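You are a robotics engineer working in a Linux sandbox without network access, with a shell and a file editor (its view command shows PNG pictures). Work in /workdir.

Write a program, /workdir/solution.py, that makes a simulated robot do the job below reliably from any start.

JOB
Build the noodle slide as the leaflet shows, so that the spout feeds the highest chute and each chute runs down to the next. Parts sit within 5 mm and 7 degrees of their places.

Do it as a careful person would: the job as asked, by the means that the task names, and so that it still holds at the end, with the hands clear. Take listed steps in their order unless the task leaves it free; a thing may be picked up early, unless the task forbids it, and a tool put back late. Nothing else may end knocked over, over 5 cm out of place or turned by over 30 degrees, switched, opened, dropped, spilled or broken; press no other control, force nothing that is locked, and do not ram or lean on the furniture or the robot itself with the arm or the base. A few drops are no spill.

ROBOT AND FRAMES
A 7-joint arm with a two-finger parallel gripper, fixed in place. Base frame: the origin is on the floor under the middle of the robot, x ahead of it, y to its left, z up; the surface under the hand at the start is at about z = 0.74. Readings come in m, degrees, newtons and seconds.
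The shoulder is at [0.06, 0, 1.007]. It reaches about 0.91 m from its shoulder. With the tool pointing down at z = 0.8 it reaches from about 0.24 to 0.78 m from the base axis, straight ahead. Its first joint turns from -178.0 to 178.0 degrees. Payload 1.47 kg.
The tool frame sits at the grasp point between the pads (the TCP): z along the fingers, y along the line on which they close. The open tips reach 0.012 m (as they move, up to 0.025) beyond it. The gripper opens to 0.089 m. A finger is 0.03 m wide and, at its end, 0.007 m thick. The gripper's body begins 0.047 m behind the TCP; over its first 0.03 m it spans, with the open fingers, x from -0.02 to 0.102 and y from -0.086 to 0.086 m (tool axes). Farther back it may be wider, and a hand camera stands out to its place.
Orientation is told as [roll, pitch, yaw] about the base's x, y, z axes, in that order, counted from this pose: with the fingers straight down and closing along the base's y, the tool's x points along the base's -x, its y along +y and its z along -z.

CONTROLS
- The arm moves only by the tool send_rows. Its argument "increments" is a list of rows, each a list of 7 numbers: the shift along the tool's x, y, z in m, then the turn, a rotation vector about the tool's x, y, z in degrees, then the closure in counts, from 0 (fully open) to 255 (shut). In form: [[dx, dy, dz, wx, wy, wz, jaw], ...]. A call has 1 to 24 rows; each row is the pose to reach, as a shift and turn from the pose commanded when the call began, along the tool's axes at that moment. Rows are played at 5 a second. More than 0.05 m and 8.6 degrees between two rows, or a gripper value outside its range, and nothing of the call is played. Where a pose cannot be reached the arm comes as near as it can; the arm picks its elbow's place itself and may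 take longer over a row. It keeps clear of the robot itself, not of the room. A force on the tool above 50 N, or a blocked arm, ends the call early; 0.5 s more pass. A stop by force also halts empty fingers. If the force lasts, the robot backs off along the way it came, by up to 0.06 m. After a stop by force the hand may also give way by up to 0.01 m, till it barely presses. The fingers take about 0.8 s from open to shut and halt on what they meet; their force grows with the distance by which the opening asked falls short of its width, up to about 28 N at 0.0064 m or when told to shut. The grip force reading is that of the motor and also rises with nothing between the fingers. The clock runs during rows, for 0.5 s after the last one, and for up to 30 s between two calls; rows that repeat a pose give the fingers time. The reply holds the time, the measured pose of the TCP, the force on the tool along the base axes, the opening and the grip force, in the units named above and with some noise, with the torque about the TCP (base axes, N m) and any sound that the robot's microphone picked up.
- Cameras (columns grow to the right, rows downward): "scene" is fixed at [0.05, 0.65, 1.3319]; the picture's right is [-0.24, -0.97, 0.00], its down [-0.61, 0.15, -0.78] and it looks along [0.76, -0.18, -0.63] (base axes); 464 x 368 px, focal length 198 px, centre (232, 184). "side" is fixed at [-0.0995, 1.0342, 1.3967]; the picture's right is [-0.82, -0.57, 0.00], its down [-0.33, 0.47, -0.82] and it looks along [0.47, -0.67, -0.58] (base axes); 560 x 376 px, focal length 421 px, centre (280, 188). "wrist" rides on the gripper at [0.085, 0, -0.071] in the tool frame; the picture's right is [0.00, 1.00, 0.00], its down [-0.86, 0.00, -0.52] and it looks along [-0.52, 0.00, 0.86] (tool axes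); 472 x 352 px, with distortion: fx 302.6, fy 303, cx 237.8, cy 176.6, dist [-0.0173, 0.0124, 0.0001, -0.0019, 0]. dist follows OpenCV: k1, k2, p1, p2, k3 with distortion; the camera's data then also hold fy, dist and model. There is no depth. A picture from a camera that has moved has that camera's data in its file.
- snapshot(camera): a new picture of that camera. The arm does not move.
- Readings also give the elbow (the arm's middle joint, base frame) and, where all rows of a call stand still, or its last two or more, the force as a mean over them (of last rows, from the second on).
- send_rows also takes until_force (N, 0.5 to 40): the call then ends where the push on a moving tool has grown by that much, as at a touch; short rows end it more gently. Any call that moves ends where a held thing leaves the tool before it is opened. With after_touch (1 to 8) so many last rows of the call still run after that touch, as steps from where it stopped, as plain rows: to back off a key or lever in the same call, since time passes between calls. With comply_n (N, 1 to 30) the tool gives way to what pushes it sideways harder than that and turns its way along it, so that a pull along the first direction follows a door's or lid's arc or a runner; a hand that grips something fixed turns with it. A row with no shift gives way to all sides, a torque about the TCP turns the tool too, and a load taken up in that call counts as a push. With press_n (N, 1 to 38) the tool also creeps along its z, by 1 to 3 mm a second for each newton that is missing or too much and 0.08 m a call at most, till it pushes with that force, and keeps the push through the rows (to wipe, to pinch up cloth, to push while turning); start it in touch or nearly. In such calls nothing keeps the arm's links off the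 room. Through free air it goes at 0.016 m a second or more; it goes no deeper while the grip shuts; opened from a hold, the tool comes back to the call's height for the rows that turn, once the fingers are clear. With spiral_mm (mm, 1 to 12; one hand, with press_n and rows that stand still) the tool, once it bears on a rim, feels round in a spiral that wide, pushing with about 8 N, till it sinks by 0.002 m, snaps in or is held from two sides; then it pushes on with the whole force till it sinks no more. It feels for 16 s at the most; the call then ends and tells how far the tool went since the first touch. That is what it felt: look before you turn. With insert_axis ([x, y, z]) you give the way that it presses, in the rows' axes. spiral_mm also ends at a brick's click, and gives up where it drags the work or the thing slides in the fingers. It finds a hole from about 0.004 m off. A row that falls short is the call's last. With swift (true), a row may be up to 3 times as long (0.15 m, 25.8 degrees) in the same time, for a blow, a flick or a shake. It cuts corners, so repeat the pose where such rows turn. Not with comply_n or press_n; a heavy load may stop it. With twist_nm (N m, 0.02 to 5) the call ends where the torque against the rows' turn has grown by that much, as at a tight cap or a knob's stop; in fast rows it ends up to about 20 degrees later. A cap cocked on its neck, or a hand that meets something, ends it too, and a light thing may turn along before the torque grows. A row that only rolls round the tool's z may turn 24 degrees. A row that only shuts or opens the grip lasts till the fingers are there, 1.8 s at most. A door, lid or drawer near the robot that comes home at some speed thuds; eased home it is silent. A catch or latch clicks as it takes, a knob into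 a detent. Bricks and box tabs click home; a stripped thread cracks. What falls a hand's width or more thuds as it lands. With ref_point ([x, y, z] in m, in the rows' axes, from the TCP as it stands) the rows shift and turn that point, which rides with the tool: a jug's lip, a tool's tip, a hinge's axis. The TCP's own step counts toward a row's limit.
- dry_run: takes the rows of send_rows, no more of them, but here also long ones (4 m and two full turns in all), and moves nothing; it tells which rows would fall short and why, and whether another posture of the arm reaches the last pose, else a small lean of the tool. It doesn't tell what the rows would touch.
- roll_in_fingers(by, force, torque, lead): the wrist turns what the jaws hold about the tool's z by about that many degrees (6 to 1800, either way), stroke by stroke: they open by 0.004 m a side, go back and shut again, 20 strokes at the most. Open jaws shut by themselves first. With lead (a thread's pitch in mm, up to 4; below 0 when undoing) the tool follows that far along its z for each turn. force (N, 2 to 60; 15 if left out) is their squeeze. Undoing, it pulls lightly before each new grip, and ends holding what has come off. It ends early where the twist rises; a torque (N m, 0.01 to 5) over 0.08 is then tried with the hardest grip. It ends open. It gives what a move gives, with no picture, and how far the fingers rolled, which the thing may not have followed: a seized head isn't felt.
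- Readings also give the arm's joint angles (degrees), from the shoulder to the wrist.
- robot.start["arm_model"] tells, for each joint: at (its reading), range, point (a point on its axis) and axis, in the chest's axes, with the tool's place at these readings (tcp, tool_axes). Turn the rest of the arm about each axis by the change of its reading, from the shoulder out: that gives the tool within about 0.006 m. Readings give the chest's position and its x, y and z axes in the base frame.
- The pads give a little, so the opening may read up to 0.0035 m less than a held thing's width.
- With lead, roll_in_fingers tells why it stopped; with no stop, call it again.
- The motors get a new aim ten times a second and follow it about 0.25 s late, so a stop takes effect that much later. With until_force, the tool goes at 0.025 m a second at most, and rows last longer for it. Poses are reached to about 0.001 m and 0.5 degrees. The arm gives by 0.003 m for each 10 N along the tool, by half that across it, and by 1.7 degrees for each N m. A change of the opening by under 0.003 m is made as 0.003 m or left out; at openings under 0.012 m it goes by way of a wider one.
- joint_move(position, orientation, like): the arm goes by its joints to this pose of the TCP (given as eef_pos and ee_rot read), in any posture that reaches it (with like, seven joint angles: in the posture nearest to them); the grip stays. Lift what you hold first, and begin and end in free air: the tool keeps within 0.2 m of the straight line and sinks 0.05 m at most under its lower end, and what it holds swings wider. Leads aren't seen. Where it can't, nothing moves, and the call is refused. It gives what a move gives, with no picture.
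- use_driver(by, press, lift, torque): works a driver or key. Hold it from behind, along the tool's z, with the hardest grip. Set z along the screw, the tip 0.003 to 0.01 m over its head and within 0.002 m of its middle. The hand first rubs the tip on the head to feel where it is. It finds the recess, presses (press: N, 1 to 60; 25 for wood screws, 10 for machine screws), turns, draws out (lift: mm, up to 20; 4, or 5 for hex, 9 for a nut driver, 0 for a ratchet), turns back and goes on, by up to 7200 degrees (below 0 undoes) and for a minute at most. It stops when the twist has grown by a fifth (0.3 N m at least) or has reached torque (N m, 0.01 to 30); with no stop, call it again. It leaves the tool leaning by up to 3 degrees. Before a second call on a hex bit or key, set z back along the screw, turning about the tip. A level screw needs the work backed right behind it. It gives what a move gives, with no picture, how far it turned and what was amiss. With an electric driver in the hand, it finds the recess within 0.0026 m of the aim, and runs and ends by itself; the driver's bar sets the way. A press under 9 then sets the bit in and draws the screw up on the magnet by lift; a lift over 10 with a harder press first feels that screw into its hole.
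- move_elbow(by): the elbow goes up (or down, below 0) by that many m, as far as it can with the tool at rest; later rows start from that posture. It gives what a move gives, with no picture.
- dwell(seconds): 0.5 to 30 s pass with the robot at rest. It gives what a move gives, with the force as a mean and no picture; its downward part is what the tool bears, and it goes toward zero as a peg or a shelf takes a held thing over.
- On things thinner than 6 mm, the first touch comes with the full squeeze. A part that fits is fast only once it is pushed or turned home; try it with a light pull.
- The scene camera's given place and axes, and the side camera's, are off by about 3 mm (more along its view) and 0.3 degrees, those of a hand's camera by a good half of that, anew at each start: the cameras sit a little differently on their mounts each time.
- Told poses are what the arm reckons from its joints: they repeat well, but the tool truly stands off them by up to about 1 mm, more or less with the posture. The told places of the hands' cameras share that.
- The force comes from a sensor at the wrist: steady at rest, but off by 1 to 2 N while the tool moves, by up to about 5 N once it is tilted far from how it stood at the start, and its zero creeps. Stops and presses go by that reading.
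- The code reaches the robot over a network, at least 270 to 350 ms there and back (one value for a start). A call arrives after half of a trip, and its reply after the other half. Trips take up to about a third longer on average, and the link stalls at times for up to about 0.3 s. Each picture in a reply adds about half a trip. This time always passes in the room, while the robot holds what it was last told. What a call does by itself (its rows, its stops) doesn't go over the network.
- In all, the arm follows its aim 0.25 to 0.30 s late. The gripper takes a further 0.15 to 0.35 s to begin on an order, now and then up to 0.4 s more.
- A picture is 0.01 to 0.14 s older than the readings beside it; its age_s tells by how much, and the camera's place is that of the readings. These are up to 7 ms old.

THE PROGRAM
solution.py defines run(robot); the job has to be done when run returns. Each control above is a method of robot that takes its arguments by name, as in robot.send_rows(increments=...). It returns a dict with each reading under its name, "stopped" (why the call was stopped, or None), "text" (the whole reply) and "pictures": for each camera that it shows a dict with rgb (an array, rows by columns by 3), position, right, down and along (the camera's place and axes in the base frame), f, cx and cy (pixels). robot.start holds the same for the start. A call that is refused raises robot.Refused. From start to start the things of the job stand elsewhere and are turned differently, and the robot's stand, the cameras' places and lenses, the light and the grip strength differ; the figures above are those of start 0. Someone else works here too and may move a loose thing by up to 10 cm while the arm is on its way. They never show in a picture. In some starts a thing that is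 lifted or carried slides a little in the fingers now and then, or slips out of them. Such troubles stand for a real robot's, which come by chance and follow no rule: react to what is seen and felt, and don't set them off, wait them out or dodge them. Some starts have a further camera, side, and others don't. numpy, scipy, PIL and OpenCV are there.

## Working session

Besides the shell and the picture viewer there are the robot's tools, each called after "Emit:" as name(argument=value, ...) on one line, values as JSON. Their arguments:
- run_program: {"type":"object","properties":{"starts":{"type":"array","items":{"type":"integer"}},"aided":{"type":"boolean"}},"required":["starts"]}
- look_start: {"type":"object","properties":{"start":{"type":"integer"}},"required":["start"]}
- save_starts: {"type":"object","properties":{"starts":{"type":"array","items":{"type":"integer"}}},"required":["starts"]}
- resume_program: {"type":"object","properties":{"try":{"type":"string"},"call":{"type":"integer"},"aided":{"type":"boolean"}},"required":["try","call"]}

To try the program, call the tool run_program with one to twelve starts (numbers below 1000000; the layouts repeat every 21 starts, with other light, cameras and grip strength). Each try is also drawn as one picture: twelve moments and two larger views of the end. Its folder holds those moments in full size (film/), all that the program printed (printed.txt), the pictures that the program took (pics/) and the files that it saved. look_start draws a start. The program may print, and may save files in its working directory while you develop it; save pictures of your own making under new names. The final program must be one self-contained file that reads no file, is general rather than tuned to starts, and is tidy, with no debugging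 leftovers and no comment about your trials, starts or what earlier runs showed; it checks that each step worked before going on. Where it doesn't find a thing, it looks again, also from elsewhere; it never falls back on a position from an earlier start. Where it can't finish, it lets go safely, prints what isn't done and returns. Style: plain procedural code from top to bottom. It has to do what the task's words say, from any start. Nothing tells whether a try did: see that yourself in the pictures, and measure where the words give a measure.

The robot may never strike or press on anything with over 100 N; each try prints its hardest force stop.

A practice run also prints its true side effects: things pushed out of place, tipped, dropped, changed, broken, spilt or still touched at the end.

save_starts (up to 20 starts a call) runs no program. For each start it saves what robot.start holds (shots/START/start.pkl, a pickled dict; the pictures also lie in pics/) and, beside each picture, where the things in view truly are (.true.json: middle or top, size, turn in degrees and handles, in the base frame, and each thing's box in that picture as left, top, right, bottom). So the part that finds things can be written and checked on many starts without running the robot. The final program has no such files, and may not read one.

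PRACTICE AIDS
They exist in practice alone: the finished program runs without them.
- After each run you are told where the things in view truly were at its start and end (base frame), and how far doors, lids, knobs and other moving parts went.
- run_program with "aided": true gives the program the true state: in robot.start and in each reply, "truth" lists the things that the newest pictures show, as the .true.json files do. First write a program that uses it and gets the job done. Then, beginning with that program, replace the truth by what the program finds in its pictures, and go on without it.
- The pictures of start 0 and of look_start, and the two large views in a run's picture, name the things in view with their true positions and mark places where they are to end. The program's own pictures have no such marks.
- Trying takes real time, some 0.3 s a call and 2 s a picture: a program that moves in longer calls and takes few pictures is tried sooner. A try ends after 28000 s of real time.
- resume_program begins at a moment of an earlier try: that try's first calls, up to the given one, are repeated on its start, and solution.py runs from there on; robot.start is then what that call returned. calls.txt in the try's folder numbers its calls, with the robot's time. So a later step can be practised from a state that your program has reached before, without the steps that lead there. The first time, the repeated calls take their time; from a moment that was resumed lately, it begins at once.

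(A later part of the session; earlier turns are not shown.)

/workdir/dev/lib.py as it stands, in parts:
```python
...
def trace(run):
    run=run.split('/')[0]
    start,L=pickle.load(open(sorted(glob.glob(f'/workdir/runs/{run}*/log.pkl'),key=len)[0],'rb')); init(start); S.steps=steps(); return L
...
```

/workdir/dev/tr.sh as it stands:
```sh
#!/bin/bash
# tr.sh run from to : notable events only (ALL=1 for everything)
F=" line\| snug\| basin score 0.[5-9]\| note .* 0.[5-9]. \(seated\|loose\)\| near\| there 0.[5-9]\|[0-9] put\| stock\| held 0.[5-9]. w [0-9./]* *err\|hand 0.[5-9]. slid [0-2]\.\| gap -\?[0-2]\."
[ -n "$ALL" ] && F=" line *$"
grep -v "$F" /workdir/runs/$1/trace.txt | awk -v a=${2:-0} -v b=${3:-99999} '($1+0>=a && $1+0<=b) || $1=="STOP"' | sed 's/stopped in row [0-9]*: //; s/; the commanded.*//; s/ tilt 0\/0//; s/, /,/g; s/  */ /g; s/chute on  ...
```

Emit:
run_program(starts=[54,55,56,57,58,59], aided=true)

```text
start 54: the program ran to its end; ended at 2360 s after 987 calls; force stops 0; side effects: none; picture: runs/023_start54/film.png
truly, at the start (base frame, m): short post middle [0.747, 0.057, 0.772], turned 143.0 degrees; bamboo chute middle [0.494, 0.26, 0.766], turned 62.0 degrees; medium post middle [0.527, -0.287, 0.794], turned -131.0 degrees; bamboo chute middle [0.633, 0.239, 0.766], turned -81.0 degrees; tall post middle [0.588, -0.316, 0.815], turned -130.0 degrees; bamboo chute middle [0.796, 0.25, 0.766], turned -17.0 degrees; noodle strainer middle [0.406, 0.039, 0.764], turned 75.0 degrees; water pump middle [0.416, -0.26, 0.767], turned -178.0 degrees; riser pipe middle [0.67, -0.341, 0.823], turned 120.0 degrees; spout head middle [0.415, -0.168, 0.756], turned -82.0 degrees; plain divider middle [0.404, 0.442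, 0.759], turned -90.0 degrees; short divider middle [0.44, 0.442, 0.759], turned -90.0 degrees; long divider middle [0.476, 0.442, 0.759], turned -90.0 degrees; slide basin middle [0.595, -0.025, 0.755], turned -90.0 degrees; divider stand middle [0.44, 0.442, 0.746], turned -90.0 degrees; chopstick case middle [0.54, 0.442, 0.751], turned -90.0 degrees
truly, at the end (base frame, m): short post middle [0.527, -0.055, 0.785], turned -180.0 degrees; bamboo chute middle [0.527, -0.056, 0.829], turned 90.0 degrees; medium post middle [0.605, -0.105, 0.806], turned -89.0 degrees; bamboo chute middle [0.606, -0.105, 0.872], turned 180.0 degrees; tall post middle [0.66, -0.025, 0.828], turned -90.0 degrees; bamboo chute middle [0.73, 0.371, 0.762], turned -34.0 degrees; noodle strainer middle [0.536, 0.035, 0.771], turned 82.0 degrees; water pump middle [0.66, 0.076, 0.774], turned -180.0 degrees; riser pipe middle [0.67, -0.341, 0.823], turned 120.0 degrees; spout head middle [0.415, -0.168, 0.756], turned -82.0 degrees; lunch box lid middle [0.645, 0.442, 0.751], turned -90.0 degrees; chopstick case middle [0.54, 0.442, 0.751], turned -90.0 degrees; slide basin middle [0.595, -0.025, 0.755], turned -90.0 degrees; leaflet middle [0.898, -0.057, 0.873], turned -89.0 degrees; long divider middle [0.476, 0.442, 0.759], turned -90.0 degrees; short divider middle [0.44, 0.442, 0.759], turned -90.0 degrees
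DROP strainer
DROP chute
no way to put down the chute
no way to put down the chute
no way to put down the chute
no way to put down the chute
no way to put down the chute
no way to put down the chute
no way to put down the chute
no way to put down the chute
no way to put down the chute
no way to put down the chute
no way to put down the chute
no way to put down the chute
no way to put down the chute
no way to put down the chute
no way to put down the chute
no way to put down the chute
no way to put down the chute
no way to put down the chute
no way to put down the chute
no way to put down the chute
no way to put down the chute
the fingers missed the chute
no way to put down the chute
no way to put down the chute
no way to put down the chute
no way to put down the chute
no way to put down the chute
no way to put down the chute
no way to put down the chute
no way to put down the chute
no way to put down the chute
no way to put down the chute
no way to put down the chute
no way to put down the chute
no way to put down the chute
no way to put down the chute
no way to put down the chute
no way to put down the chute
no way to put down the chute
no way to put down the chute
no way to put down the chute
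no way to put down the chute
no way to put down the chute
no way to put down the chute
no way to put down the chute
no way to put down the chute
no way to put down the chute
no way to put down the chute
no way to put down the chute
no way to put down the chute
the fingers missed the chute
no way to put down the chute
no way to put down the chute
no way to put down the chute
no way to put down the chute
no way to put down the chute
no way to put down the chute
no way to put down the chute
no way to put down the chute
no way to put down the chute
no way to put down the chute
no way to put down the chute
no way to put down the chute
no way to put down the chute
no way to put down the chute
no way to put down the chute
no way to put down the chute
no way to put down the chute
no way to put down the chute
no way to put down the chute
no way to put down the chute
no way to put down the chute
no way to put down the chute
no way to put down the chute
no way to put down the chute
no way to put down the chute
no way to put down the chute
no way to put down the chute
no way to put down the chute
the fingers missed the chute
no way to take the chute
not done: chute on the tall post, riser, spout
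cpu 919

start 55: the program ran to its end; ended at 1286 s after 657 calls; force stops 0; side effects: none; picture: runs/023_start55/film.png
truly, at the start (base frame, m): short post middle [0.227, 0.17, 0.772], turned 30.0 degrees; bamboo chute middle [0.355, 0.682, 0.766], turned -88.0 degrees; medium post middle [0.371, 0.232, 0.794], turned -135.0 degrees; bamboo chute middle [0.269, 0.729, 0.766], turned 90.0 degrees; tall post middle [0.713, 0.215, 0.815], turned -2.0 degrees; bamboo chute middle [0.49, 0.677, 0.766], turned 59.0 degrees; noodle strainer middle [0.251, 0.531, 0.764], turned 6.0 degrees; water pump middle [0.3, 0.208, 0.767], turned 51.0 degrees; riser pipe middle [0.485, 0.116, 0.823], turned -43.0 degrees; spout head middle [0.26, 0.395, 0.756], turned 67.0 degrees; slide basin middle [0.445, 0.425, 0.755], turned -90.0 degrees
truly, at the end (base frame, m): short post middle [0.377, 0.395, 0.785], turned -180.0 degrees; bamboo chute middle [0.377, 0.394, 0.829], turned 90.0 degrees; medium post middle [0.455, 0.345, 0.806], turned -180.0 degrees; bamboo chute middle [0.455, 0.345, 0.872], turned 180.0 degrees; tall post middle [0.509, 0.425, 0.828], turned 0.0 degrees; bamboo chute middle [0.509, 0.426, 0.915], turned -90.0 degrees; noodle strainer middle [0.386, 0.485, 0.771], turned 43.0 degrees; water pump middle [0.509, 0.526, 0.774], turned 90.0 degrees; riser pipe middle [0.509, 0.526, 0.87], turned -90.0 degrees; spout head middle [0.509, 0.508, 0.955], turned -90.0 degrees; slide basin middle [0.445, 0.425, 0.755], turned -90.0 degrees; leaflet middle [0.737, 0.497, 0.873], turned -95.0 degrees; plate hoop middle [0.54, -0.015, 0.776], turned -180.0 degrees
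DROP strainer
DROP pump
DROP tall post
DROP chute
DROP riser
DROP spout
the noodle slide is built
cpu 297

start 56: the program ran to its end; ended at 2953 s after 1300 calls; force stops 0; side effects: slide spout on the floor; picture: runs/023_start56/film.png
truly, at the start (base frame, m): short post middle [0.312, 0.23, 0.772], turned 158.0 degrees; bamboo chute middle [0.29, 0.645, 0.766], turned -179.0 degrees; medium post middle [0.499, 0.219, 0.794], turned 96.0 degrees; bamboo chute middle [0.427, 0.7, 0.766], turned 96.0 degrees; tall post middle [0.285, 0.419, 0.815], turned 164.0 degrees; bamboo chute middle [0.601, 0.688, 0.766], turned 33.0 degrees; noodle strainer middle [0.254, 0.552, 0.764], turned 11.0 degrees; water pump middle [0.592, 0.115, 0.767], turned -19.0 degrees; riser pipe middle [0.367, 0.182, 0.823], turned 176.0 degrees; spout head middle [0.226, 0.326, 0.756], turned 13.0 degrees; slide basin middle [0.445, 0.425, 0.755], turned -90.0 degrees
truly, at the end (base frame, m): short post middle [0.377, 0.395, 0.785], turned -180.0 degrees; bamboo chute middle [0.377, 0.394, 0.829], turned 90.0 degrees; medium post middle [0.455, 0.345, 0.806], turned -179.0 degrees; bamboo chute middle [0.456, 0.345, 0.872], turned -180.0 degrees; tall post middle [0.51, 0.425, 0.828], turned -179.0 degrees; bamboo chute middle [0.51, 0.426, 0.915], turned -90.0 degrees; noodle strainer middle [0.387, 0.486, 0.771], turned 56.0 degrees; water pump middle [0.51, 0.526, 0.774], turned 0.0 degrees; riser pipe middle [0.51, 0.526, 0.87], turned 90.0 degrees; spout head middle [-0.778, 0.139, 0.012], turned -147.0 degrees; plate hoop middle [0.54, -0.015, 0.776], turned -180.0 degrees; plate hoop middle [0.488, -0.015, 0.776], turned -180.0 degrees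; plate hoop middle [0.436, -0.015, 0.776], turned -180.0 degrees; plate hoop middle [0.384, -0.015, 0.776], turned -180.0 degrees; plate hoop middle [0.332, -0.015, 0.776], turned -180.0 degrees; leaflet middle [0.714, -0.27, 0.873], turned -90.0 degrees
DROP strainer
DROP short post
DROP medium post
DROP tall post
DROP chute
DROP chute
DROP spout
no spout in sight
no spout in sight
no spout in sight
no spout in sight
no spout in sight
no spout in sight
no spout in sight
no spout in sight
no spout in sight
no spout in sight
not done: spout
cpu 796

start 57: the program ran to its end; ended at 2492 s after 1022 calls; force stops 0; side effects: none; picture: runs/023_start57/film.png
truly, at the start (base frame, m): short post middle [0.594, 0.151, 0.772], turned -139.0 degrees; bamboo chute middle [0.466, 0.64, 0.766], turned -94.0 degrees; medium post middle [0.461, 0.126, 0.794], turned 29.0 degrees; bamboo chute middle [0.573, 0.652, 0.766], turned -59.0 degrees; tall post middle [0.68, 0.158, 0.815], turned 99.0 degrees; bamboo chute middle [0.677, 0.622, 0.766], turned -92.0 degrees; noodle strainer middle [0.379, 0.595, 0.764], turned -63.0 degrees; water pump middle [0.403, 0.223, 0.767], turned -7.0 degrees; riser pipe middle [0.641, 0.069, 0.823], turned -77.0 degrees; spout head middle [0.433, 0.439, 0.756], turned 157.0 degrees
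truly, at the end (base frame, m): short post middle [0.527, 0.345, 0.785], turned -90.0 degrees; bamboo chute middle [0.527, 0.344, 0.829], turned 90.0 degrees; medium post middle [0.605, 0.295, 0.806], turned -1.0 degrees; bamboo chute middle [0.606, 0.295, 0.872], turned 180.0 degrees; tall post middle [0.66, 0.375, 0.828], turned 89.0 degrees; bamboo chute middle [0.66, 0.377, 0.915], turned -90.0 degrees; noodle strainer middle [0.537, 0.435, 0.771], turned -55.0 degrees; water pump middle [0.659, 0.476, 0.774], turned -180.0 degrees; riser pipe middle [0.659, 0.476, 0.87], turned -89.0 degrees; spout head middle [0.46, 0.458, 0.756], turned 139.0 degrees; plate hoop middle [0.586, -0.065, 0.776], turned -180.0 degrees; plate hoop middle [0.638, -0.065, 0.776], turned -180.0 degrees; plate hoop middle [0.534, -0.065, 0.776], turned -180.0 degrees; plate hoop middle [0.69, -0.065, 0.776], turned -180.0 degrees; plate hoop middle [0.482, -0.065, 0.776], turned -180.0 degrees; plate hoop middle [0.43, -0.065, 0.776], turned -180.0 degrees
DROP medium post
DROP spout
no way to take the spout
no way to take the spout
no way to take the spout
no way to take the spout
no spout in sight
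no way to take the spout
no way to take the spout
no way to take the spout
no way to take the spout
no spout in sight
no spout in sight
no way to take the spout
no way to the spout
no way to take the spout
no spout in sight
not done: spout
cpu 924

start 58: the program ran to its end; ended at 1715 s after 913 calls; force stops 0; side effects: none; picture: runs/023_start58/film.png
truly, at the start (base frame, m): short post middle [0.491, 0.204, 0.772], turned -99.0 degrees; bamboo chute middle [0.382, 0.672, 0.766], turned 98.0 degrees; medium post middle [0.624, 0.219, 0.794], turned 179.0 degrees; bamboo chute middle [0.473, 0.703, 0.766], turned -91.0 degrees; tall post middle [0.617, 0.111, 0.815], turned -37.0 degrees; bamboo chute middle [0.609, 0.684, 0.766], turned 177.0 degrees; noodle strainer middle [0.322, 0.503, 0.764], turned 129.0 degrees; water pump middle [0.337, 0.23, 0.767], turned 68.0 degrees; riser pipe middle [0.299, 0.399, 0.823], turned -161.0 degrees; spout head middle [0.318, 0.131, 0.756], turned -179.0 degrees; plate hoop middle [0.434, -0.015, 0.776], turned -180.0 degrees; plate hoop middle [0.382, -0.015, 0.776], turned -180.0 degrees; plate hoop middle [0.486, -0.015, 0.776], turned -180.0 degrees; plate hoop middle [0.33, -0.015, 0.776], turned -180.0 degrees; plate hoop middle [0.538, -0.015, 0.776], turned -180.0 degrees; slide basin middle [0.495, 0.425, 0.755], turned -90.0 degrees
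truly, at the end (base frame, m): short post middle [0.427, 0.395, 0.785], turned -90.0 degrees; bamboo chute middle [0.427, 0.395, 0.829], turned 90.0 degrees; medium post middle [0.505, 0.345, 0.806], turned -1.0 degrees; bamboo chute middle [0.506, 0.345, 0.872], turned -180.0 degrees; tall post middle [0.56, 0.425, 0.828], turned 2.0 degrees; bamboo chute middle [0.56, 0.426, 0.915], turned -90.0 degrees; noodle strainer middle [0.437, 0.485, 0.771], turned 38.0 degrees; water pump middle [0.56, 0.526, 0.774], turned 0.0 degrees; riser pipe middle [0.56, 0.526, 0.87], turned -90.0 degrees; spout head middle [0.56, 0.508, 0.955], turned -90.0 degrees; slide basin middle [0.495, 0.425, 0.755], turned -90.0 degrees
DROP pump
DROP short post
DROP medium post
DROP chute
DROP chute
DROP riser
DROP spout
the noodle slide is built
cpu 366

start 59: the program ran to its end; ended at 1239 s after 652 calls; force stops 0; side effects: none; picture: runs/023_start59/film.png
truly, at the start (base frame, m): short post middle [0.253, -0.448, 0.772], turned -105.0 degrees; bamboo chute middle [0.572, -0.135, 0.766], turned -140.0 degrees; medium post middle [0.386, -0.47, 0.794], turned 171.0 degrees; bamboo chute middle [0.738, -0.152, 0.766], turned -49.0 degrees; tall post middle [0.475, -0.516, 0.815], turned -153.0 degrees; bamboo chute middle [0.861, -0.23, 0.766], turned -134.0 degrees; noodle strainer middle [0.691, -0.009, 0.764], turned -164.0 degrees; water pump middle [0.445, -0.264, 0.767], turned -65.0 degrees; riser pipe middle [0.383, -0.623, 0.823], turned 111.0 degrees; spout head middle [0.319, -0.392, 0.756], turned -175.0 degrees; plate hoop middle [0.187, -0.562, 0.776], turned 135.0 degrees; plate hoop middle [0.224, -0.599, 0.776], turned 135.0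 degrees; plate hoop middle [0.261, -0.636, 0.776], turned 135.0 degrees; peg tip middle [0.095, -0.647, 0.751], turned 45.0 degrees; plate hoop middle [0.298, -0.673, 0.776], turned 135.0 degrees; peg tip middle [0.056, -0.686, 0.751], turned 45.0 degrees
truly, at the end (base frame, m): short post middle [0.546, -0.341, 0.785], turned -45.0 degrees; bamboo chute middle [0.545, -0.342, 0.829], turned 45.0 degrees; medium post middle [0.566, -0.431, 0.806], turned -137.0 degrees; bamboo chute middle [0.567, -0.432, 0.872], turned 135.0 degrees; tall post middle [0.661, -0.414, 0.828], turned -135.0 degrees; bamboo chute middle [0.662, -0.413, 0.915], turned -135.0 degrees; noodle strainer middle [0.616, -0.284, 0.771], turned -77.0 degrees; water pump middle [0.732, -0.342, 0.774], turned -45.0 degrees; riser pipe middle [0.732, -0.342, 0.87], turned 136.0 degrees; spout head middle [0.719, -0.355, 0.955], turned -135.0 degrees; slide basin middle [0.615, -0.368, 0.755], turned -135.0 degrees; leaflet middle [0.834, -0.534, 0.873], turned -140.0 degrees
the strainer is not where it was
DROP strainer
DROP chute
DROP riser
no way to put down the riser
no way to put down the riser
DROP spout
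the noodle slide is built
cpu 262
```

```bash
cd /workdir; sed -i 's/^F=" line/F=" option\\| ways \\| plan \\| line/' dev/tr.sh; cat > dev/rec.sh <<'E'
#!/bin/bash
# rec.sh run [from to]: only the recovery-related events
grep -v " option\| ways \| plan \| line\| snug\| basin score\| note .* seated\| near\| there 0.[5-9]\| stock\|hand 0.[5-9]. slid [0-2]\.\| gap -\?[0-2]\.[0-9] *$\| press \| gap 1[0-4]\|== .* seat\| note .* 0.[5-9]. loose err \[-\?[012], -\?[012], -\?[012]\] yaw -\?[0-9]* tilt [01]/0\|put err \[-\?[012], -\?[012], -\?[0123]\] yaw -\?[0-9]* tilt [01]/[01]$\|held 0.[5-9].* err \[-\?[012], -\?[012], -\?[012]\] yaw -\?[0-9]* tilt [01]/[01]$" /workdir/runs/$1/trace.txt | awk -v a=${2:-0} -v b=${3:-99999} '($1+0>=a && $1+0<=b) || $1=="STOP"' | sed 's/stopped in row [0-9]*: //; s/; the commanded.*//; s/ tilt 0\/0//; s/, /,/g; s/  */ /g; s/chute on the //; s/price //; s/ err//; s/ yaw / y/; s/ tilt / t/; s/PRINT //; s/ loose//' | cut -c1-70 | paste -sd'|' | sed 's/| /|/g'
E
chmod +x dev/rec.sh; for s in 55 58 59; do echo == $s; dev/rec.sh 023_start$s; done; echo == 54;  dev/rec.sh 023_start54 500 1000 | cut -c1-1800; echo == 57; dev/rec.sh 023_start57 0 1300| cut -c1-1800;  echo == 56; dev/rec.sh 023_start56 0 1500 | cut -c1-2500
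```

```text
== 55
 108 survey|140 DROP strainer|257 DROP pump|471 DROP tall post|692 DROP chute|828 DROP riser|855 note riser 0.76 [0,0,0] y-8 t92/92|886 note riser 0.76 [-1,0,0] y0 t92/92|886 == riser move 21.8 grip 4.5|918 note riser 0.76 [-1,0,-1] y1 t92/92|930 held 0.64 w 21.6/22.1 [-1,0,0] y2 t92/92|1040 DROP spout|1071 note spout 0.75 [0,-1,0] y0 t95/95|1109 note spout 0.74 [0,-1,0] y0 t95/95|1109 == spout move 35.6 grip 3.0|1125 note spout 0.79 [0,-1,0] y0 t96/95|1138 held 0.79 w 32.0/32.0 [0,0,1] y1 t95/95|1161 note spout 0.75 [-1,0,0] y1 t94/95|1161 put [-1,0,0] y1 t94/95|1161 == spout move 26.2 grip 3.9|1171 note spout 0.78 [-1,-1,-1] y-0 t95/95|1183 held 0.63 w 29.1/31.9 [1,-1,0] y-0 t95/95|1188 refused [ 54. 6. -5. 149. -87. 57. 151.] [ 24.1 37.5 0.8 88. -4.5|1190 refused [ 54. 2. -5. 150. -86. 58. 147.] [ 24.1 36.1 0.9 87.1 -4.|1286 the noodle slide is built|1286 end
== 58
 109 survey|184 DROP pump|298 DROP short post|326 note short post 0.61 [0,0,0] y-2 t90/91|355 note short post 0.62 [-1,0,0] y1 t91/91|355 == short post move 18.9 grip 3.3|374 note short post 0.59 [-1,0,0] y2 t91/91|386 held 0.59 w 30.5/30.5 [-1,0,-1] y1 t91/91|445 gap 9.9 |489 DROP medium post|518 note medium post 0.64 [0,0,-1] y-0 t90/90|550 note medium post 0.64 [0,0,0] y0 t90/90|550 == medium post move 35.4 grip 3.6|571 note medium post 0.66 [1,-2,1] y0 t92/90|583 held 0.56 w 31.2/30.8 [1,-1,0] y0 t91/90|605 note medium post 0.67 [0,0,-1] y1 t92/90|605 put [0,0,-1] y1 t92/90|605 == medium post move 25.2 grip 5.2|618 note medium post 0.59 [0,-1,0] y1 t91/90|626 there 0.41 [0,0,0] y1 t91/90|630 held 0.51 w 31.5/32.1 [0,-1,0] y-0 t91/90|634 refused [ 52. 24. -9. 123. -56. 63. 142.] [ 32.4 32.4 -2.8 101.4 |636 refused [ 52. 22. -9. 123. -55. 65. 141.] [ 32.4 31.1 -2.7 101. -|645 hand 0.48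 slid 0.5 [-1,0,-1] y-0 t0/1|784 DROP chute|908 DROP chute|939 note chute 0.72 [0,-2,0] y0 t83/85|976 note chute 0.71 [0,-1,0] y0 t84/85|976 == medium post move 32.3 grip 3.4|998 note chute 0.74 [0,-1,0] y0 t85/85|1011 held 0.73 w 42.8/43.6 moved [0,-1,-1] y0 t86/84|1034 note chute 0.78 [0,1,0] y0 t85/85|1034 put [0,1,0] y0 t85/85|1034 == medium post move 20.3 grip 4.0|1048 note chute 0.77 [-1,1,0] y-1 t85/85|1060 held 0.67 w 3.5/3.8 [0,1,-1] y0 t85/85|1128 == tall post move 19.5 grip 5.9|1248 DROP riser|1324 hand 0.68 slid 3.0 [0,0,-1] y0|1365 DROP spout|1394 note spout 0.72 [1,0,-1] y1 t94/95|1425 note spout 0.73 [0,0,-1] y1 t95/95|1425 == spout move 37.0 grip 3.9|1439 note spout 0.80 [0,-1,-1] y1 t94/95|1451 held 0.70 w 31.2/31.9 [-1,-1,-1] y0 t94/95|1468 note spout 0.71 [-1,0,0] y1 t93/95|1468 put [-1,0,0] y1 t93/95|1468 == spout move 42.4 grip 3.0|1477 note spout 0.74 [0,0,0] y1 t94/95|1489 held 0.72 w 32.0/32.0 [0,0,0] y-1 t95/96|1506 note spout 0.74 [0,-1,1] y1 t94/95|1506 put [0,-1,1] y1 t94/95|1506 == spout move 48.0 grip 3.0|1517 note spout 0.80 [0,0,1] y1 t95/95|1529 held 0.78 w 32.0/32.0 [0,0,1] y1 t94/95|1539 gap 7.1 |1544 note spout 0.75 [0,-1,0] y1 t93/95|1544 put [0,-1,0] y1 t93/95|1544 == spout move 53.8 grip 3.0|1556 note spout 0.72 [-1,-1,0] y0 t94/95|1567 held 0.74 w 32.0/32.0 [0,0,0] y0 t94/95|1583 note spout 0.73 [0,-1,1] y0 t94/95|1583 put [0,-1,1] y0 t94/95|1583 == spout move 36.2 grip 3.9|1595 note spout 0.74 [0,-1,0] y-1 t95/95|1607 held 0.65 w 29.3/31.9 [0,-1,0] y-1 t95/95|1611 refused [ 51. 8. -6. 147. -93. 54. 150.] [ 22.9 42.6 0.8 79.4 -5.|1614 refused [ 51. 4. -6. 148. -91. 55. 147.] [ 22.9 41.1 0.9 78.6 -5.|1668 hand 0.66 slid 3.6 [0,1,-1] y0 t3/3|1714 the noodle slide is built|1714 end
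== 59
 123 survey|138 there 0.12 [-45,-57,0] y30|141 the strainer is not where it was|172 note strainer 0.15 lost [-44,-44,-1] y31|208 DROP strainer|620 DROP chute|650 note chute 0.62 [0,2,-1] y-166 t85/85|682 note chute 0.73 [0,-2,0] y-0 t85/85|682 == tall post move 22.1 grip 4.0|702 note chute 0.72 [1,-2,0] y0 t85/85|715 held 0.72 w 3.4/3.8 [0,-2,1] y0 t85/85|815 DROP riser|887 refused [ -21. 28. -2. 49. -6. 84. -160.] [-71.9 33.1 0.2 37.3 20|887 refused [-47. 27. -1. 51. 7. 90. -26.] [-71.9 33.1 0.2 37.3 20.4 |892 refused [ -21. 33. -2. 37. -6. 91. -161.] [-72.3 31.5 0.2 36.2 20|892 no way to put down the riser|979 refused [ -21. 29. -2. 47. -7. 85. -159.] [-60. 18.9 -5. 61.1 16.|979 refused [-41. 32. -3. 45. 5. 87. -12.] [-60. 18.9 -5. 61.1 16.3 8|984 refused [ -21. 35. -2. 34. -6. 93. -159.] [-60.4 21.4 -5.1 54.2 1|984 no way to put down the riser|1116 DROP spout|1239 the noodle slide is built|1239 end
== 54
 568 DROP chute|602 note chute 0.73 [0,1,0] y-1 t64/66|634 note chute 0.71 [1,0,0] y-1 t65/66|634 == tall post move 31.0 grip 3.0|653 note chute 0.79 [0,0,0] y-0 t66/66|667 held 0.67 w 42.8/43.6 [0,0,0] y1 t66/65|669 no route [ 23. 28. 2. 105. 5. 45. 28.] [16.5 69.2 10.3 40.9 16.1 |669 no way to put down the chute|669 no way to put down the chute|669 no way to put down the chute|669 no way to put down the chute|669 no route [ 23. 28. 2. 105. 5. 45. 28.] [16.5 69.2 10.3 40.9 16.1 |669 no route [ 25. 27. 1. 108. 3. 41. 60.] [16.5 69.2 10.3 40.9 16.1 |669 no route [ 23. 31. 2. 101. 5. 49. -2.] [16.5 69.2 10.3 40.9 16.1 |669 no way to put down the chute|669 no route [ 33. 22. 1. 116. 5. 40. 37.] [16.5 69.2 10.3 40.9 16.1 |669 no route [ 32. 24. 2. 112. 6. 44. 6.] [16.5 69.2 10.3 40.9 16.1 6|669 no route [ 35. 20. 1. 118. 3. 37. 70.] [16.5 69.2 10.3 40.9 16.1 |669 no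 way to put down the chute|669 no route [ 24. 11. 1. 131. 7. 36. 27.] [16.5 69.2 10.3 40.9 16.1 |669 no route [ 26. 10. 1. 134. 4. 33. 60.] [16.5 69.2 10.3 40.9 16.1 |669 no route [ 24. 13. 1. 127. 7. 40. -4.] [16.5 69.2 10.3 40.9 16.1 |669 no way to put down the chute|735 note chute 0.75 [1,0,1] y0 t65/66|767 note chute 0.73 [1,0,0] y0 t66/66|767 == tall post move 38.5 grip 3.0|788 note chute 0.78 [1,1,0] y1 t67/66|801 held 0.73 w 42.8/43.6 [1,1,-1] y0 t67/66|804 no route [ 31. 30. -2. 101. -6. 49. 11.] [ 17.6 70.5 8.1 37.9 17.|804 no way to put down the chute|804 no way to put down the chute|804 no way to put down the chute|804 no way to put down the chute|804 no route [ 24. 26. 1. 109. 4. 41. -121.] [ 17.6 70.5 8.1 37.9 17.|804 no route [ 27. 25. 0. 110. 0. 39. -87.] [ 17.6 70.5 8.1 37.9 17.8|804 no route [ 29. 26. -1. 109. -3. 40. -53.] [ 17.6 70.5 8.1 37.9 17|804 no way to put down the chute|804 no route [ 3
== 57
 108 survey|145 gap -3.4 |146 hand 0.57 slid 3.4 [1,0,0] y-35|283 DROP medium post|474 == medium post move 12.2 grip 5.5|618 put [0,-3,0] y0|697 DROP spout|726 no way to take the spout|774 note spout 0.72 [1,0,0] y0 t2/0|774 no way to take the spout|823 no way to take the spout|874 note spout 0.71 [1,0,0] y0 t2/0|874 no way to take the spout|1103 no spout in sight|1180 note spout 0.69 [31,-20,-4] y-167 t178/0|1219 no way to take the spout
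== 56
 119 survey|155 DROP strainer|330 DROP short post|361 note short post 0.61 [0,0,-1] y3 t91/91|396 note short post 0.61 [0,0,0] y5 t92/91|396 == short post move 18.5 grip 4.2|421 note short post 0.63 [0,0,-1] y4 t92/91|434 held 0.58 w 30.5/31.5 [0,-1,0] y4 t92/91|548 DROP medium post|579 note medium post 0.65 [0,0,0] y0 t90/90|612 note medium post 0.66 [0,0,0] y0 t90/90|612 == medium post move 30.2 grip 3.6|632 note medium post 0.68 [0,0,0] y1 t91/90|646 held 0.70 w 31.1/30.7 [1,0,0] y1 t91/90|665 note medium post 0.64 [0,1,1] y0 t91/90|665 put [0,1,1] y0 t91/90|665 == medium post move 20.4 grip 4.9|677 note medium post 0.62 [0,0,-1] y2 t92/90|690 held 0.65 w 31.1/31.6 [1,0,-1] y1 t92/90|712 note medium post 0.64 [-1,-3,0] y3|712 put [-1,-3,-1] y3|799 DROP tall post|931 DROP chute|966 note chute 0.67 [-1,0,0] y0 t85/85|1007 note chute 0.67 [0,-1,1] y0 t84/85|1007 == short post move 27.8 grip 3.0|1028 note chute 0.75 [-1,-1,0] y0 t85/85|1042 held 0.63 w 42.8/43.6 [-1,-1,0] y0 t85/84|1065 note chute 0.67 [0,1,0] y1 t85/85|1065 put [0,1,0] y1 t85/85|1065 == short post move 20.0 grip 4.0|1078 note chute 0.77 [1,1,0] y1 t85/85|1092 held 0.76 w 3.6/3.8 [0,2,0] y-0 t85/85|1175 note chute 0.67 [0,3,-1] y-0|1217 == tall post move 11.2 grip 4.0|1255 DROP chute|1452 DROP spout
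```

```bash
cd /workdir; wc -l src/*.py; cat dev/build.sh; cat src/a_head.py src/b_shapes.py
```

```text
   61 src/a_head.py
  110 src/b_shapes.py
  220 src/c_arm.py
  197 src/d_see.py
  327 src/e_find.py
  195 src/f_plan.py
  191 src/g_look.py
  306 src/h_job.py
 1607 total
#!/bin/bash
cd /workdir
python - "$1" <<'P'
import glob,sys,re
src='\n\n\n'.join(open(f).read().strip('\n') for f in sorted(glob.glob('src/[a-z]_*.py')))+'\n'
if sys.argv[1]=='final': src=''.join(l for l in src.splitlines(True) if not l.strip().startswith('log('))
else: src+=open('dev/devlog.py').read()
compile(src,'solution.py','exec'); open('solution.py','w').write(src); print(src.count('\n'),'lines')
P
"""Builds the noodle slide: finds the parts with the hand camera, then seats them in the leaflet's order."""
import heapq
from functools import cache
from itertools import islice
from types import SimpleNamespace

import cv2
import numpy as np
from scipy import ndimage
from scipy.spatial import cKDTree
from scipy.spatial.transform import Rotation

TABLE = 0.74
FULL_OPEN = 0.0887
DOWN = np.diag([-1.0, 1.0, -1.0, 1.0])
S = SimpleNamespace()


class Trouble(Exception):
    """Something did not go as planned; the robot takes stock before it goes on."""


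# ---------------------------------------------------------------- frames

def frame(x=0.0, y=0.0, z=0.0, yaw=0.0, pitch=0.0, roll=0.0):
    T = np.eye(4)
    T[:3, :3] = Rotation.from_euler('xyz', [roll, pitch, yaw], degrees=True).as_matrix()
    T[:3, 3] = x, y, z
    return T


def inverse(T):
    return np.linalg.inv(T)


def apply(T, points):
    return points @ np.swapaxes(T[..., :3, :3], -1, -2) + (T[:3, 3] if T.ndim == 2 else T[..., None, :3, 3])


def shifted(T, by):
    T = T.copy()
    T[..., :3, 3] += by
    return T


def angle_between(A, B):
    return np.degrees(np.arccos(np.clip(((A[..., :3, :3] * B[..., :3, :3]).sum((-1, -2)) - 1) / 2, -1, 1)))


def tilt_of(T):
    return np.degrees(np.arccos(np.clip(T[..., 2, 2], -1, 1)))


def yaw_of(T):
    return np.degrees(np.arctan2(T[..., 1, 0], T[..., 0, 0]))


def unit(v):
    return v / (np.linalg.norm(v, axis=-1, keepdims=True) + 1e-12)


# ---------------------------------------------------------------- shapes of the kit (given in mm)

GREEN, PALE, BLUE, WHITE, WICKER, WOOD, DARK = range(7)
SHOULDERS = {'short post': 50, 'medium post': 93, 'tall post': 136, 'riser': 152, 'pump': 40}
LENGTHS = {**SHOULDERS, 'strainer': 48, 'spout': 32}
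PEGS = {'short post': (30, -69.5), 'medium post': (80, 8), 'tall post': (0, 63)}
RIM = frame(z=0.042, pitch=7)
RING, PUMP_FRAME, BASIN_FLOOR, PEG_FOOT = (-60, -59.5), (-101, 63), 7.5, 13.2


def circle(r, z, n=32):
    a = np.arange(n) * 2 * np.pi / n
    return np.c_[r * np.cos(a), r * np.sin(a), np.full(n, z)]


def oblong(half_x, half_y, r, z):
    a = np.radians(np.linspace(0, 90, 5 if r else 1) + 90 * np.arange(4)[:, None])
    sx, sy = np.array([[1, -1, -1, 1], [1, 1, -1, -1]])[..., None]
    return np.c_[(sx * (half_x - r) + r * np.cos(a)).ravel(), (sy * (half_y - r) + r * np.sin(a)).ravel(), np.full(a.size, z)]


def trough(r, x):
    a = np.linspace(0, np.pi, 14)
    return np.c_[np.full(14, x), -r * np.cos(a), -r * np.sin(a)]


def loft(rings, colour, at=np.eye(4), hollow=False, creases=True):
    """A closed solid through rings of equal length; a hollow one joins its last ring to its first."""
    n, m = len(rings[0]), len(rings)
    faces = []
    for k in range(m if hollow else m - 1):
        for i in range(n):
            a, b, c, d = k * n + i, k * n + (i + 1) % n, (k + 1) % m * n + (i + 1) % n, (k + 1) % m * n + i
            faces += [(a, b, c), (a, c, d)]
    for i in range(0 if hollow else n // 2 - 1):
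        for a, b, c in ((i, i + 1, n - 2 - i), (i, n - 2 - i, n - 1 - i)):
            faces += [(a, c, b), ((m - 1) * n + a, (m - 1) * n + b, (m - 1) * n + c)]
    return apply(at, np.vstack(rings)) / 1000, np.array(faces), colour, creases


def lathe(profile, colour, at=np.eye(4), hollow=False):
    return loft([circle(r, z) for r, z in profile], colour, at, hollow)


def peg(z, colour, at=np.eye(4)):
    return loft([oblong(7, 7, 0, z), oblong(7, 7, 0, z + 12.5), oblong(5.7, 5.7, 0, z + 14)], colour, at)


def shape(solids):
    """Triangles, boxes, points on the edges and points on the skin of a group of solids."""
    rng = np.random.default_rng(0)
    triangles, colours, edges = [], [], []
    for number, (vertices, faces, colour, creases) in enumerate(solids):
        corners = vertices[faces]
        normals = unit(np.cross(corners[:, 1] - corners[:, 0], corners[:, 2] - corners[:, 0]) * 1e6)
        sides = {}
        for k, face in enumerate(faces):
            for i in range(3):
                sides.setdefault(tuple(sorted((face[i], face[i - 1]))), []).append(k)
        for (a, b), (k, m) in sides.items():
            along, bend = vertices[b] - vertices[a], normals[k] @ normals[m]
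            n = max(1, round(np.linalg.norm(along) / 0.002)) * (bend < 0.9999)
            edges += [np.r_[vertices[a] + along * (i + 0.5) / n, unit(along), normals[k], normals[m], creases and bend < 0.85,
                            number, colour] for i in range(n)]
        triangles.append(corners)
        colours += [colour] * len(faces)
    triangles, edges = np.vstack(triangles), np.array(edges)
    areas = np.cross(triangles[:, 1] - triangles[:, 0], triangles[:, 2] - triangles[:, 0]) / 2
    size = np.linalg.norm(areas, axis=1)
    pick = rng.choice(len(size), int(size.sum() / 0.004 ** 2), p=size / size.sum())
    return SimpleNamespace(triangles=triangles, edge=edges[:, :3], along=edges[:, 3:6],
                           normals=edges[:, 6:12].reshape(-1, 2, 3), crease=edges[:, 12] > 0, solid=edges[:, 13],
                           light=np.isin(edges[:, 14], (WHITE, PALE)),
                           skin=(triangles[pick] * rng.dirichlet([1, 1, 1], len(pick))[..., None]).sum(1),
                           outward=unit(areas[pick] * 1e6), paint=np.array(colours)[pick])


def kit_shapes():
    """Each part stands on its origin with its socket along z; its telling detail is its peg, its nozzle or its ends."""
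    solids = {}
    for name in PEGS:
        top = SHOULDERS[name]
        nodes = [p for z in np.arange(34, top, 42.5) for p in ((15.4, z - 3), (16.3, z), (15.4, z + 3))]
        solids[name] = [peg(top, GREEN), lathe([(15.4, 0), *nodes, (15.3, top)], GREEN)]
    solids['riser'] = [peg(152, WHITE), lathe([(11.1, 15.5), (11.1, 152)], WHITE), lathe([(16.1, 0), (16.1, 15.5)], WHITE)]
    solids['pump'] = [peg(39.7, WHITE), loft([oblong(22, 22, 5, 0), oblong(22, 22, 5, 37.7), oblong(20, 20, 3, 39.7)], BLUE)]
    hoops = [point for z in (5.1, 24.4) for point in ((24.8, z - 1), (26, z - 0.5), (26, z + 0.5), (24.8, z + 1))]
    solids['strainer'] = [lathe([(24.8, 0), *hoops, (24.8, 43.4), (26.3, 43.4), (26.3, 47.5), (25.8, 48), (22.9, 48), (23, 3.4)], WICKER)]
    bend = [frame(39.5 + 6.3 * np.sin(np.radians(a)), 0, 18 + 6.3 * np.cos(np.radians(a)), pitch=90 + a) for a in range(0, 91, 18)]
    pipe = [frame(15, 0, 24.3, pitch=90), *bend, frame(45.8, 0, 11.6, pitch=180)]
    solids['spout'] = [lathe([(16, 0), (16, 28), (13, 32)], BLUE), loft([apply(T, circle(4.5, 0, 16)) for T in pipe], WHITE)]
    slope = frame(z=42, pitch=7)
    solids['chute'] = [loft([np.vstack([trough(19.2, x), trough(17, x)[::-1]]) for x in (-70.8, 75.2)], PALE, slope),
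                       loft([trough(19.2, x) for x in (-74.6, -70.8)], PALE, slope),
                       loft([np.vstack([trough(20, x), trough(19.2, x)[::-1]]) for x in (-74.6, 75.2)], GREEN, slope, creases=False),
                       lathe([(15.8, 0), (15.8, 22)], GREEN)]
    solids['basin'] = [lathe([(26.8, BASIN_FLOOR), (31.1, BASIN_FLOOR), (31.1, 14.4), (26.8, 14.4)], PALE, frame(*RING), True),
                       loft([oblong(w, w, r, z) for w, r, z in ((22.4, 2, BASIN_FLOOR), (26.4, 6, BASIN_FLOOR), (26.4, 6, 18.7), (22.4, 2, 18.7))],
                            PALE, frame(*PUMP_FRAME), True)]
    for place in PEGS.values():
        solids['basin'] += [peg(PEG_FOOT, PALE, frame(*place)), lathe([(19, BASIN_FLOOR), (19, PEG_FOOT)], PALE, frame(*place))]
    solids['basin wall'] = [loft([oblong(137 - d, 102 - d, 20 - d, z) for d, z in ((4, 7), (4, 0), (0, 0), (0, 30), (4, 30))], DARK, frame(y=-1.5), True),
                            loft([oblong(133, 98, 16, z) for z in (0, 7)], DARK, frame(y=-1.5))]
    shapes = {name: shape(group) for name, group in solids.items()}
    for name, model in shapes.items():
        model.detail = abs(model.along[:, 0]) < 0.5 if name == 'chute' else (model.solid == (name == 'spout')) & (name in (*SHOULDERS, 'spout'))
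    shapes['chute'].detail &= abs(shapes['chute'].edge[:, 0]) > 0.05
    return shapes
```

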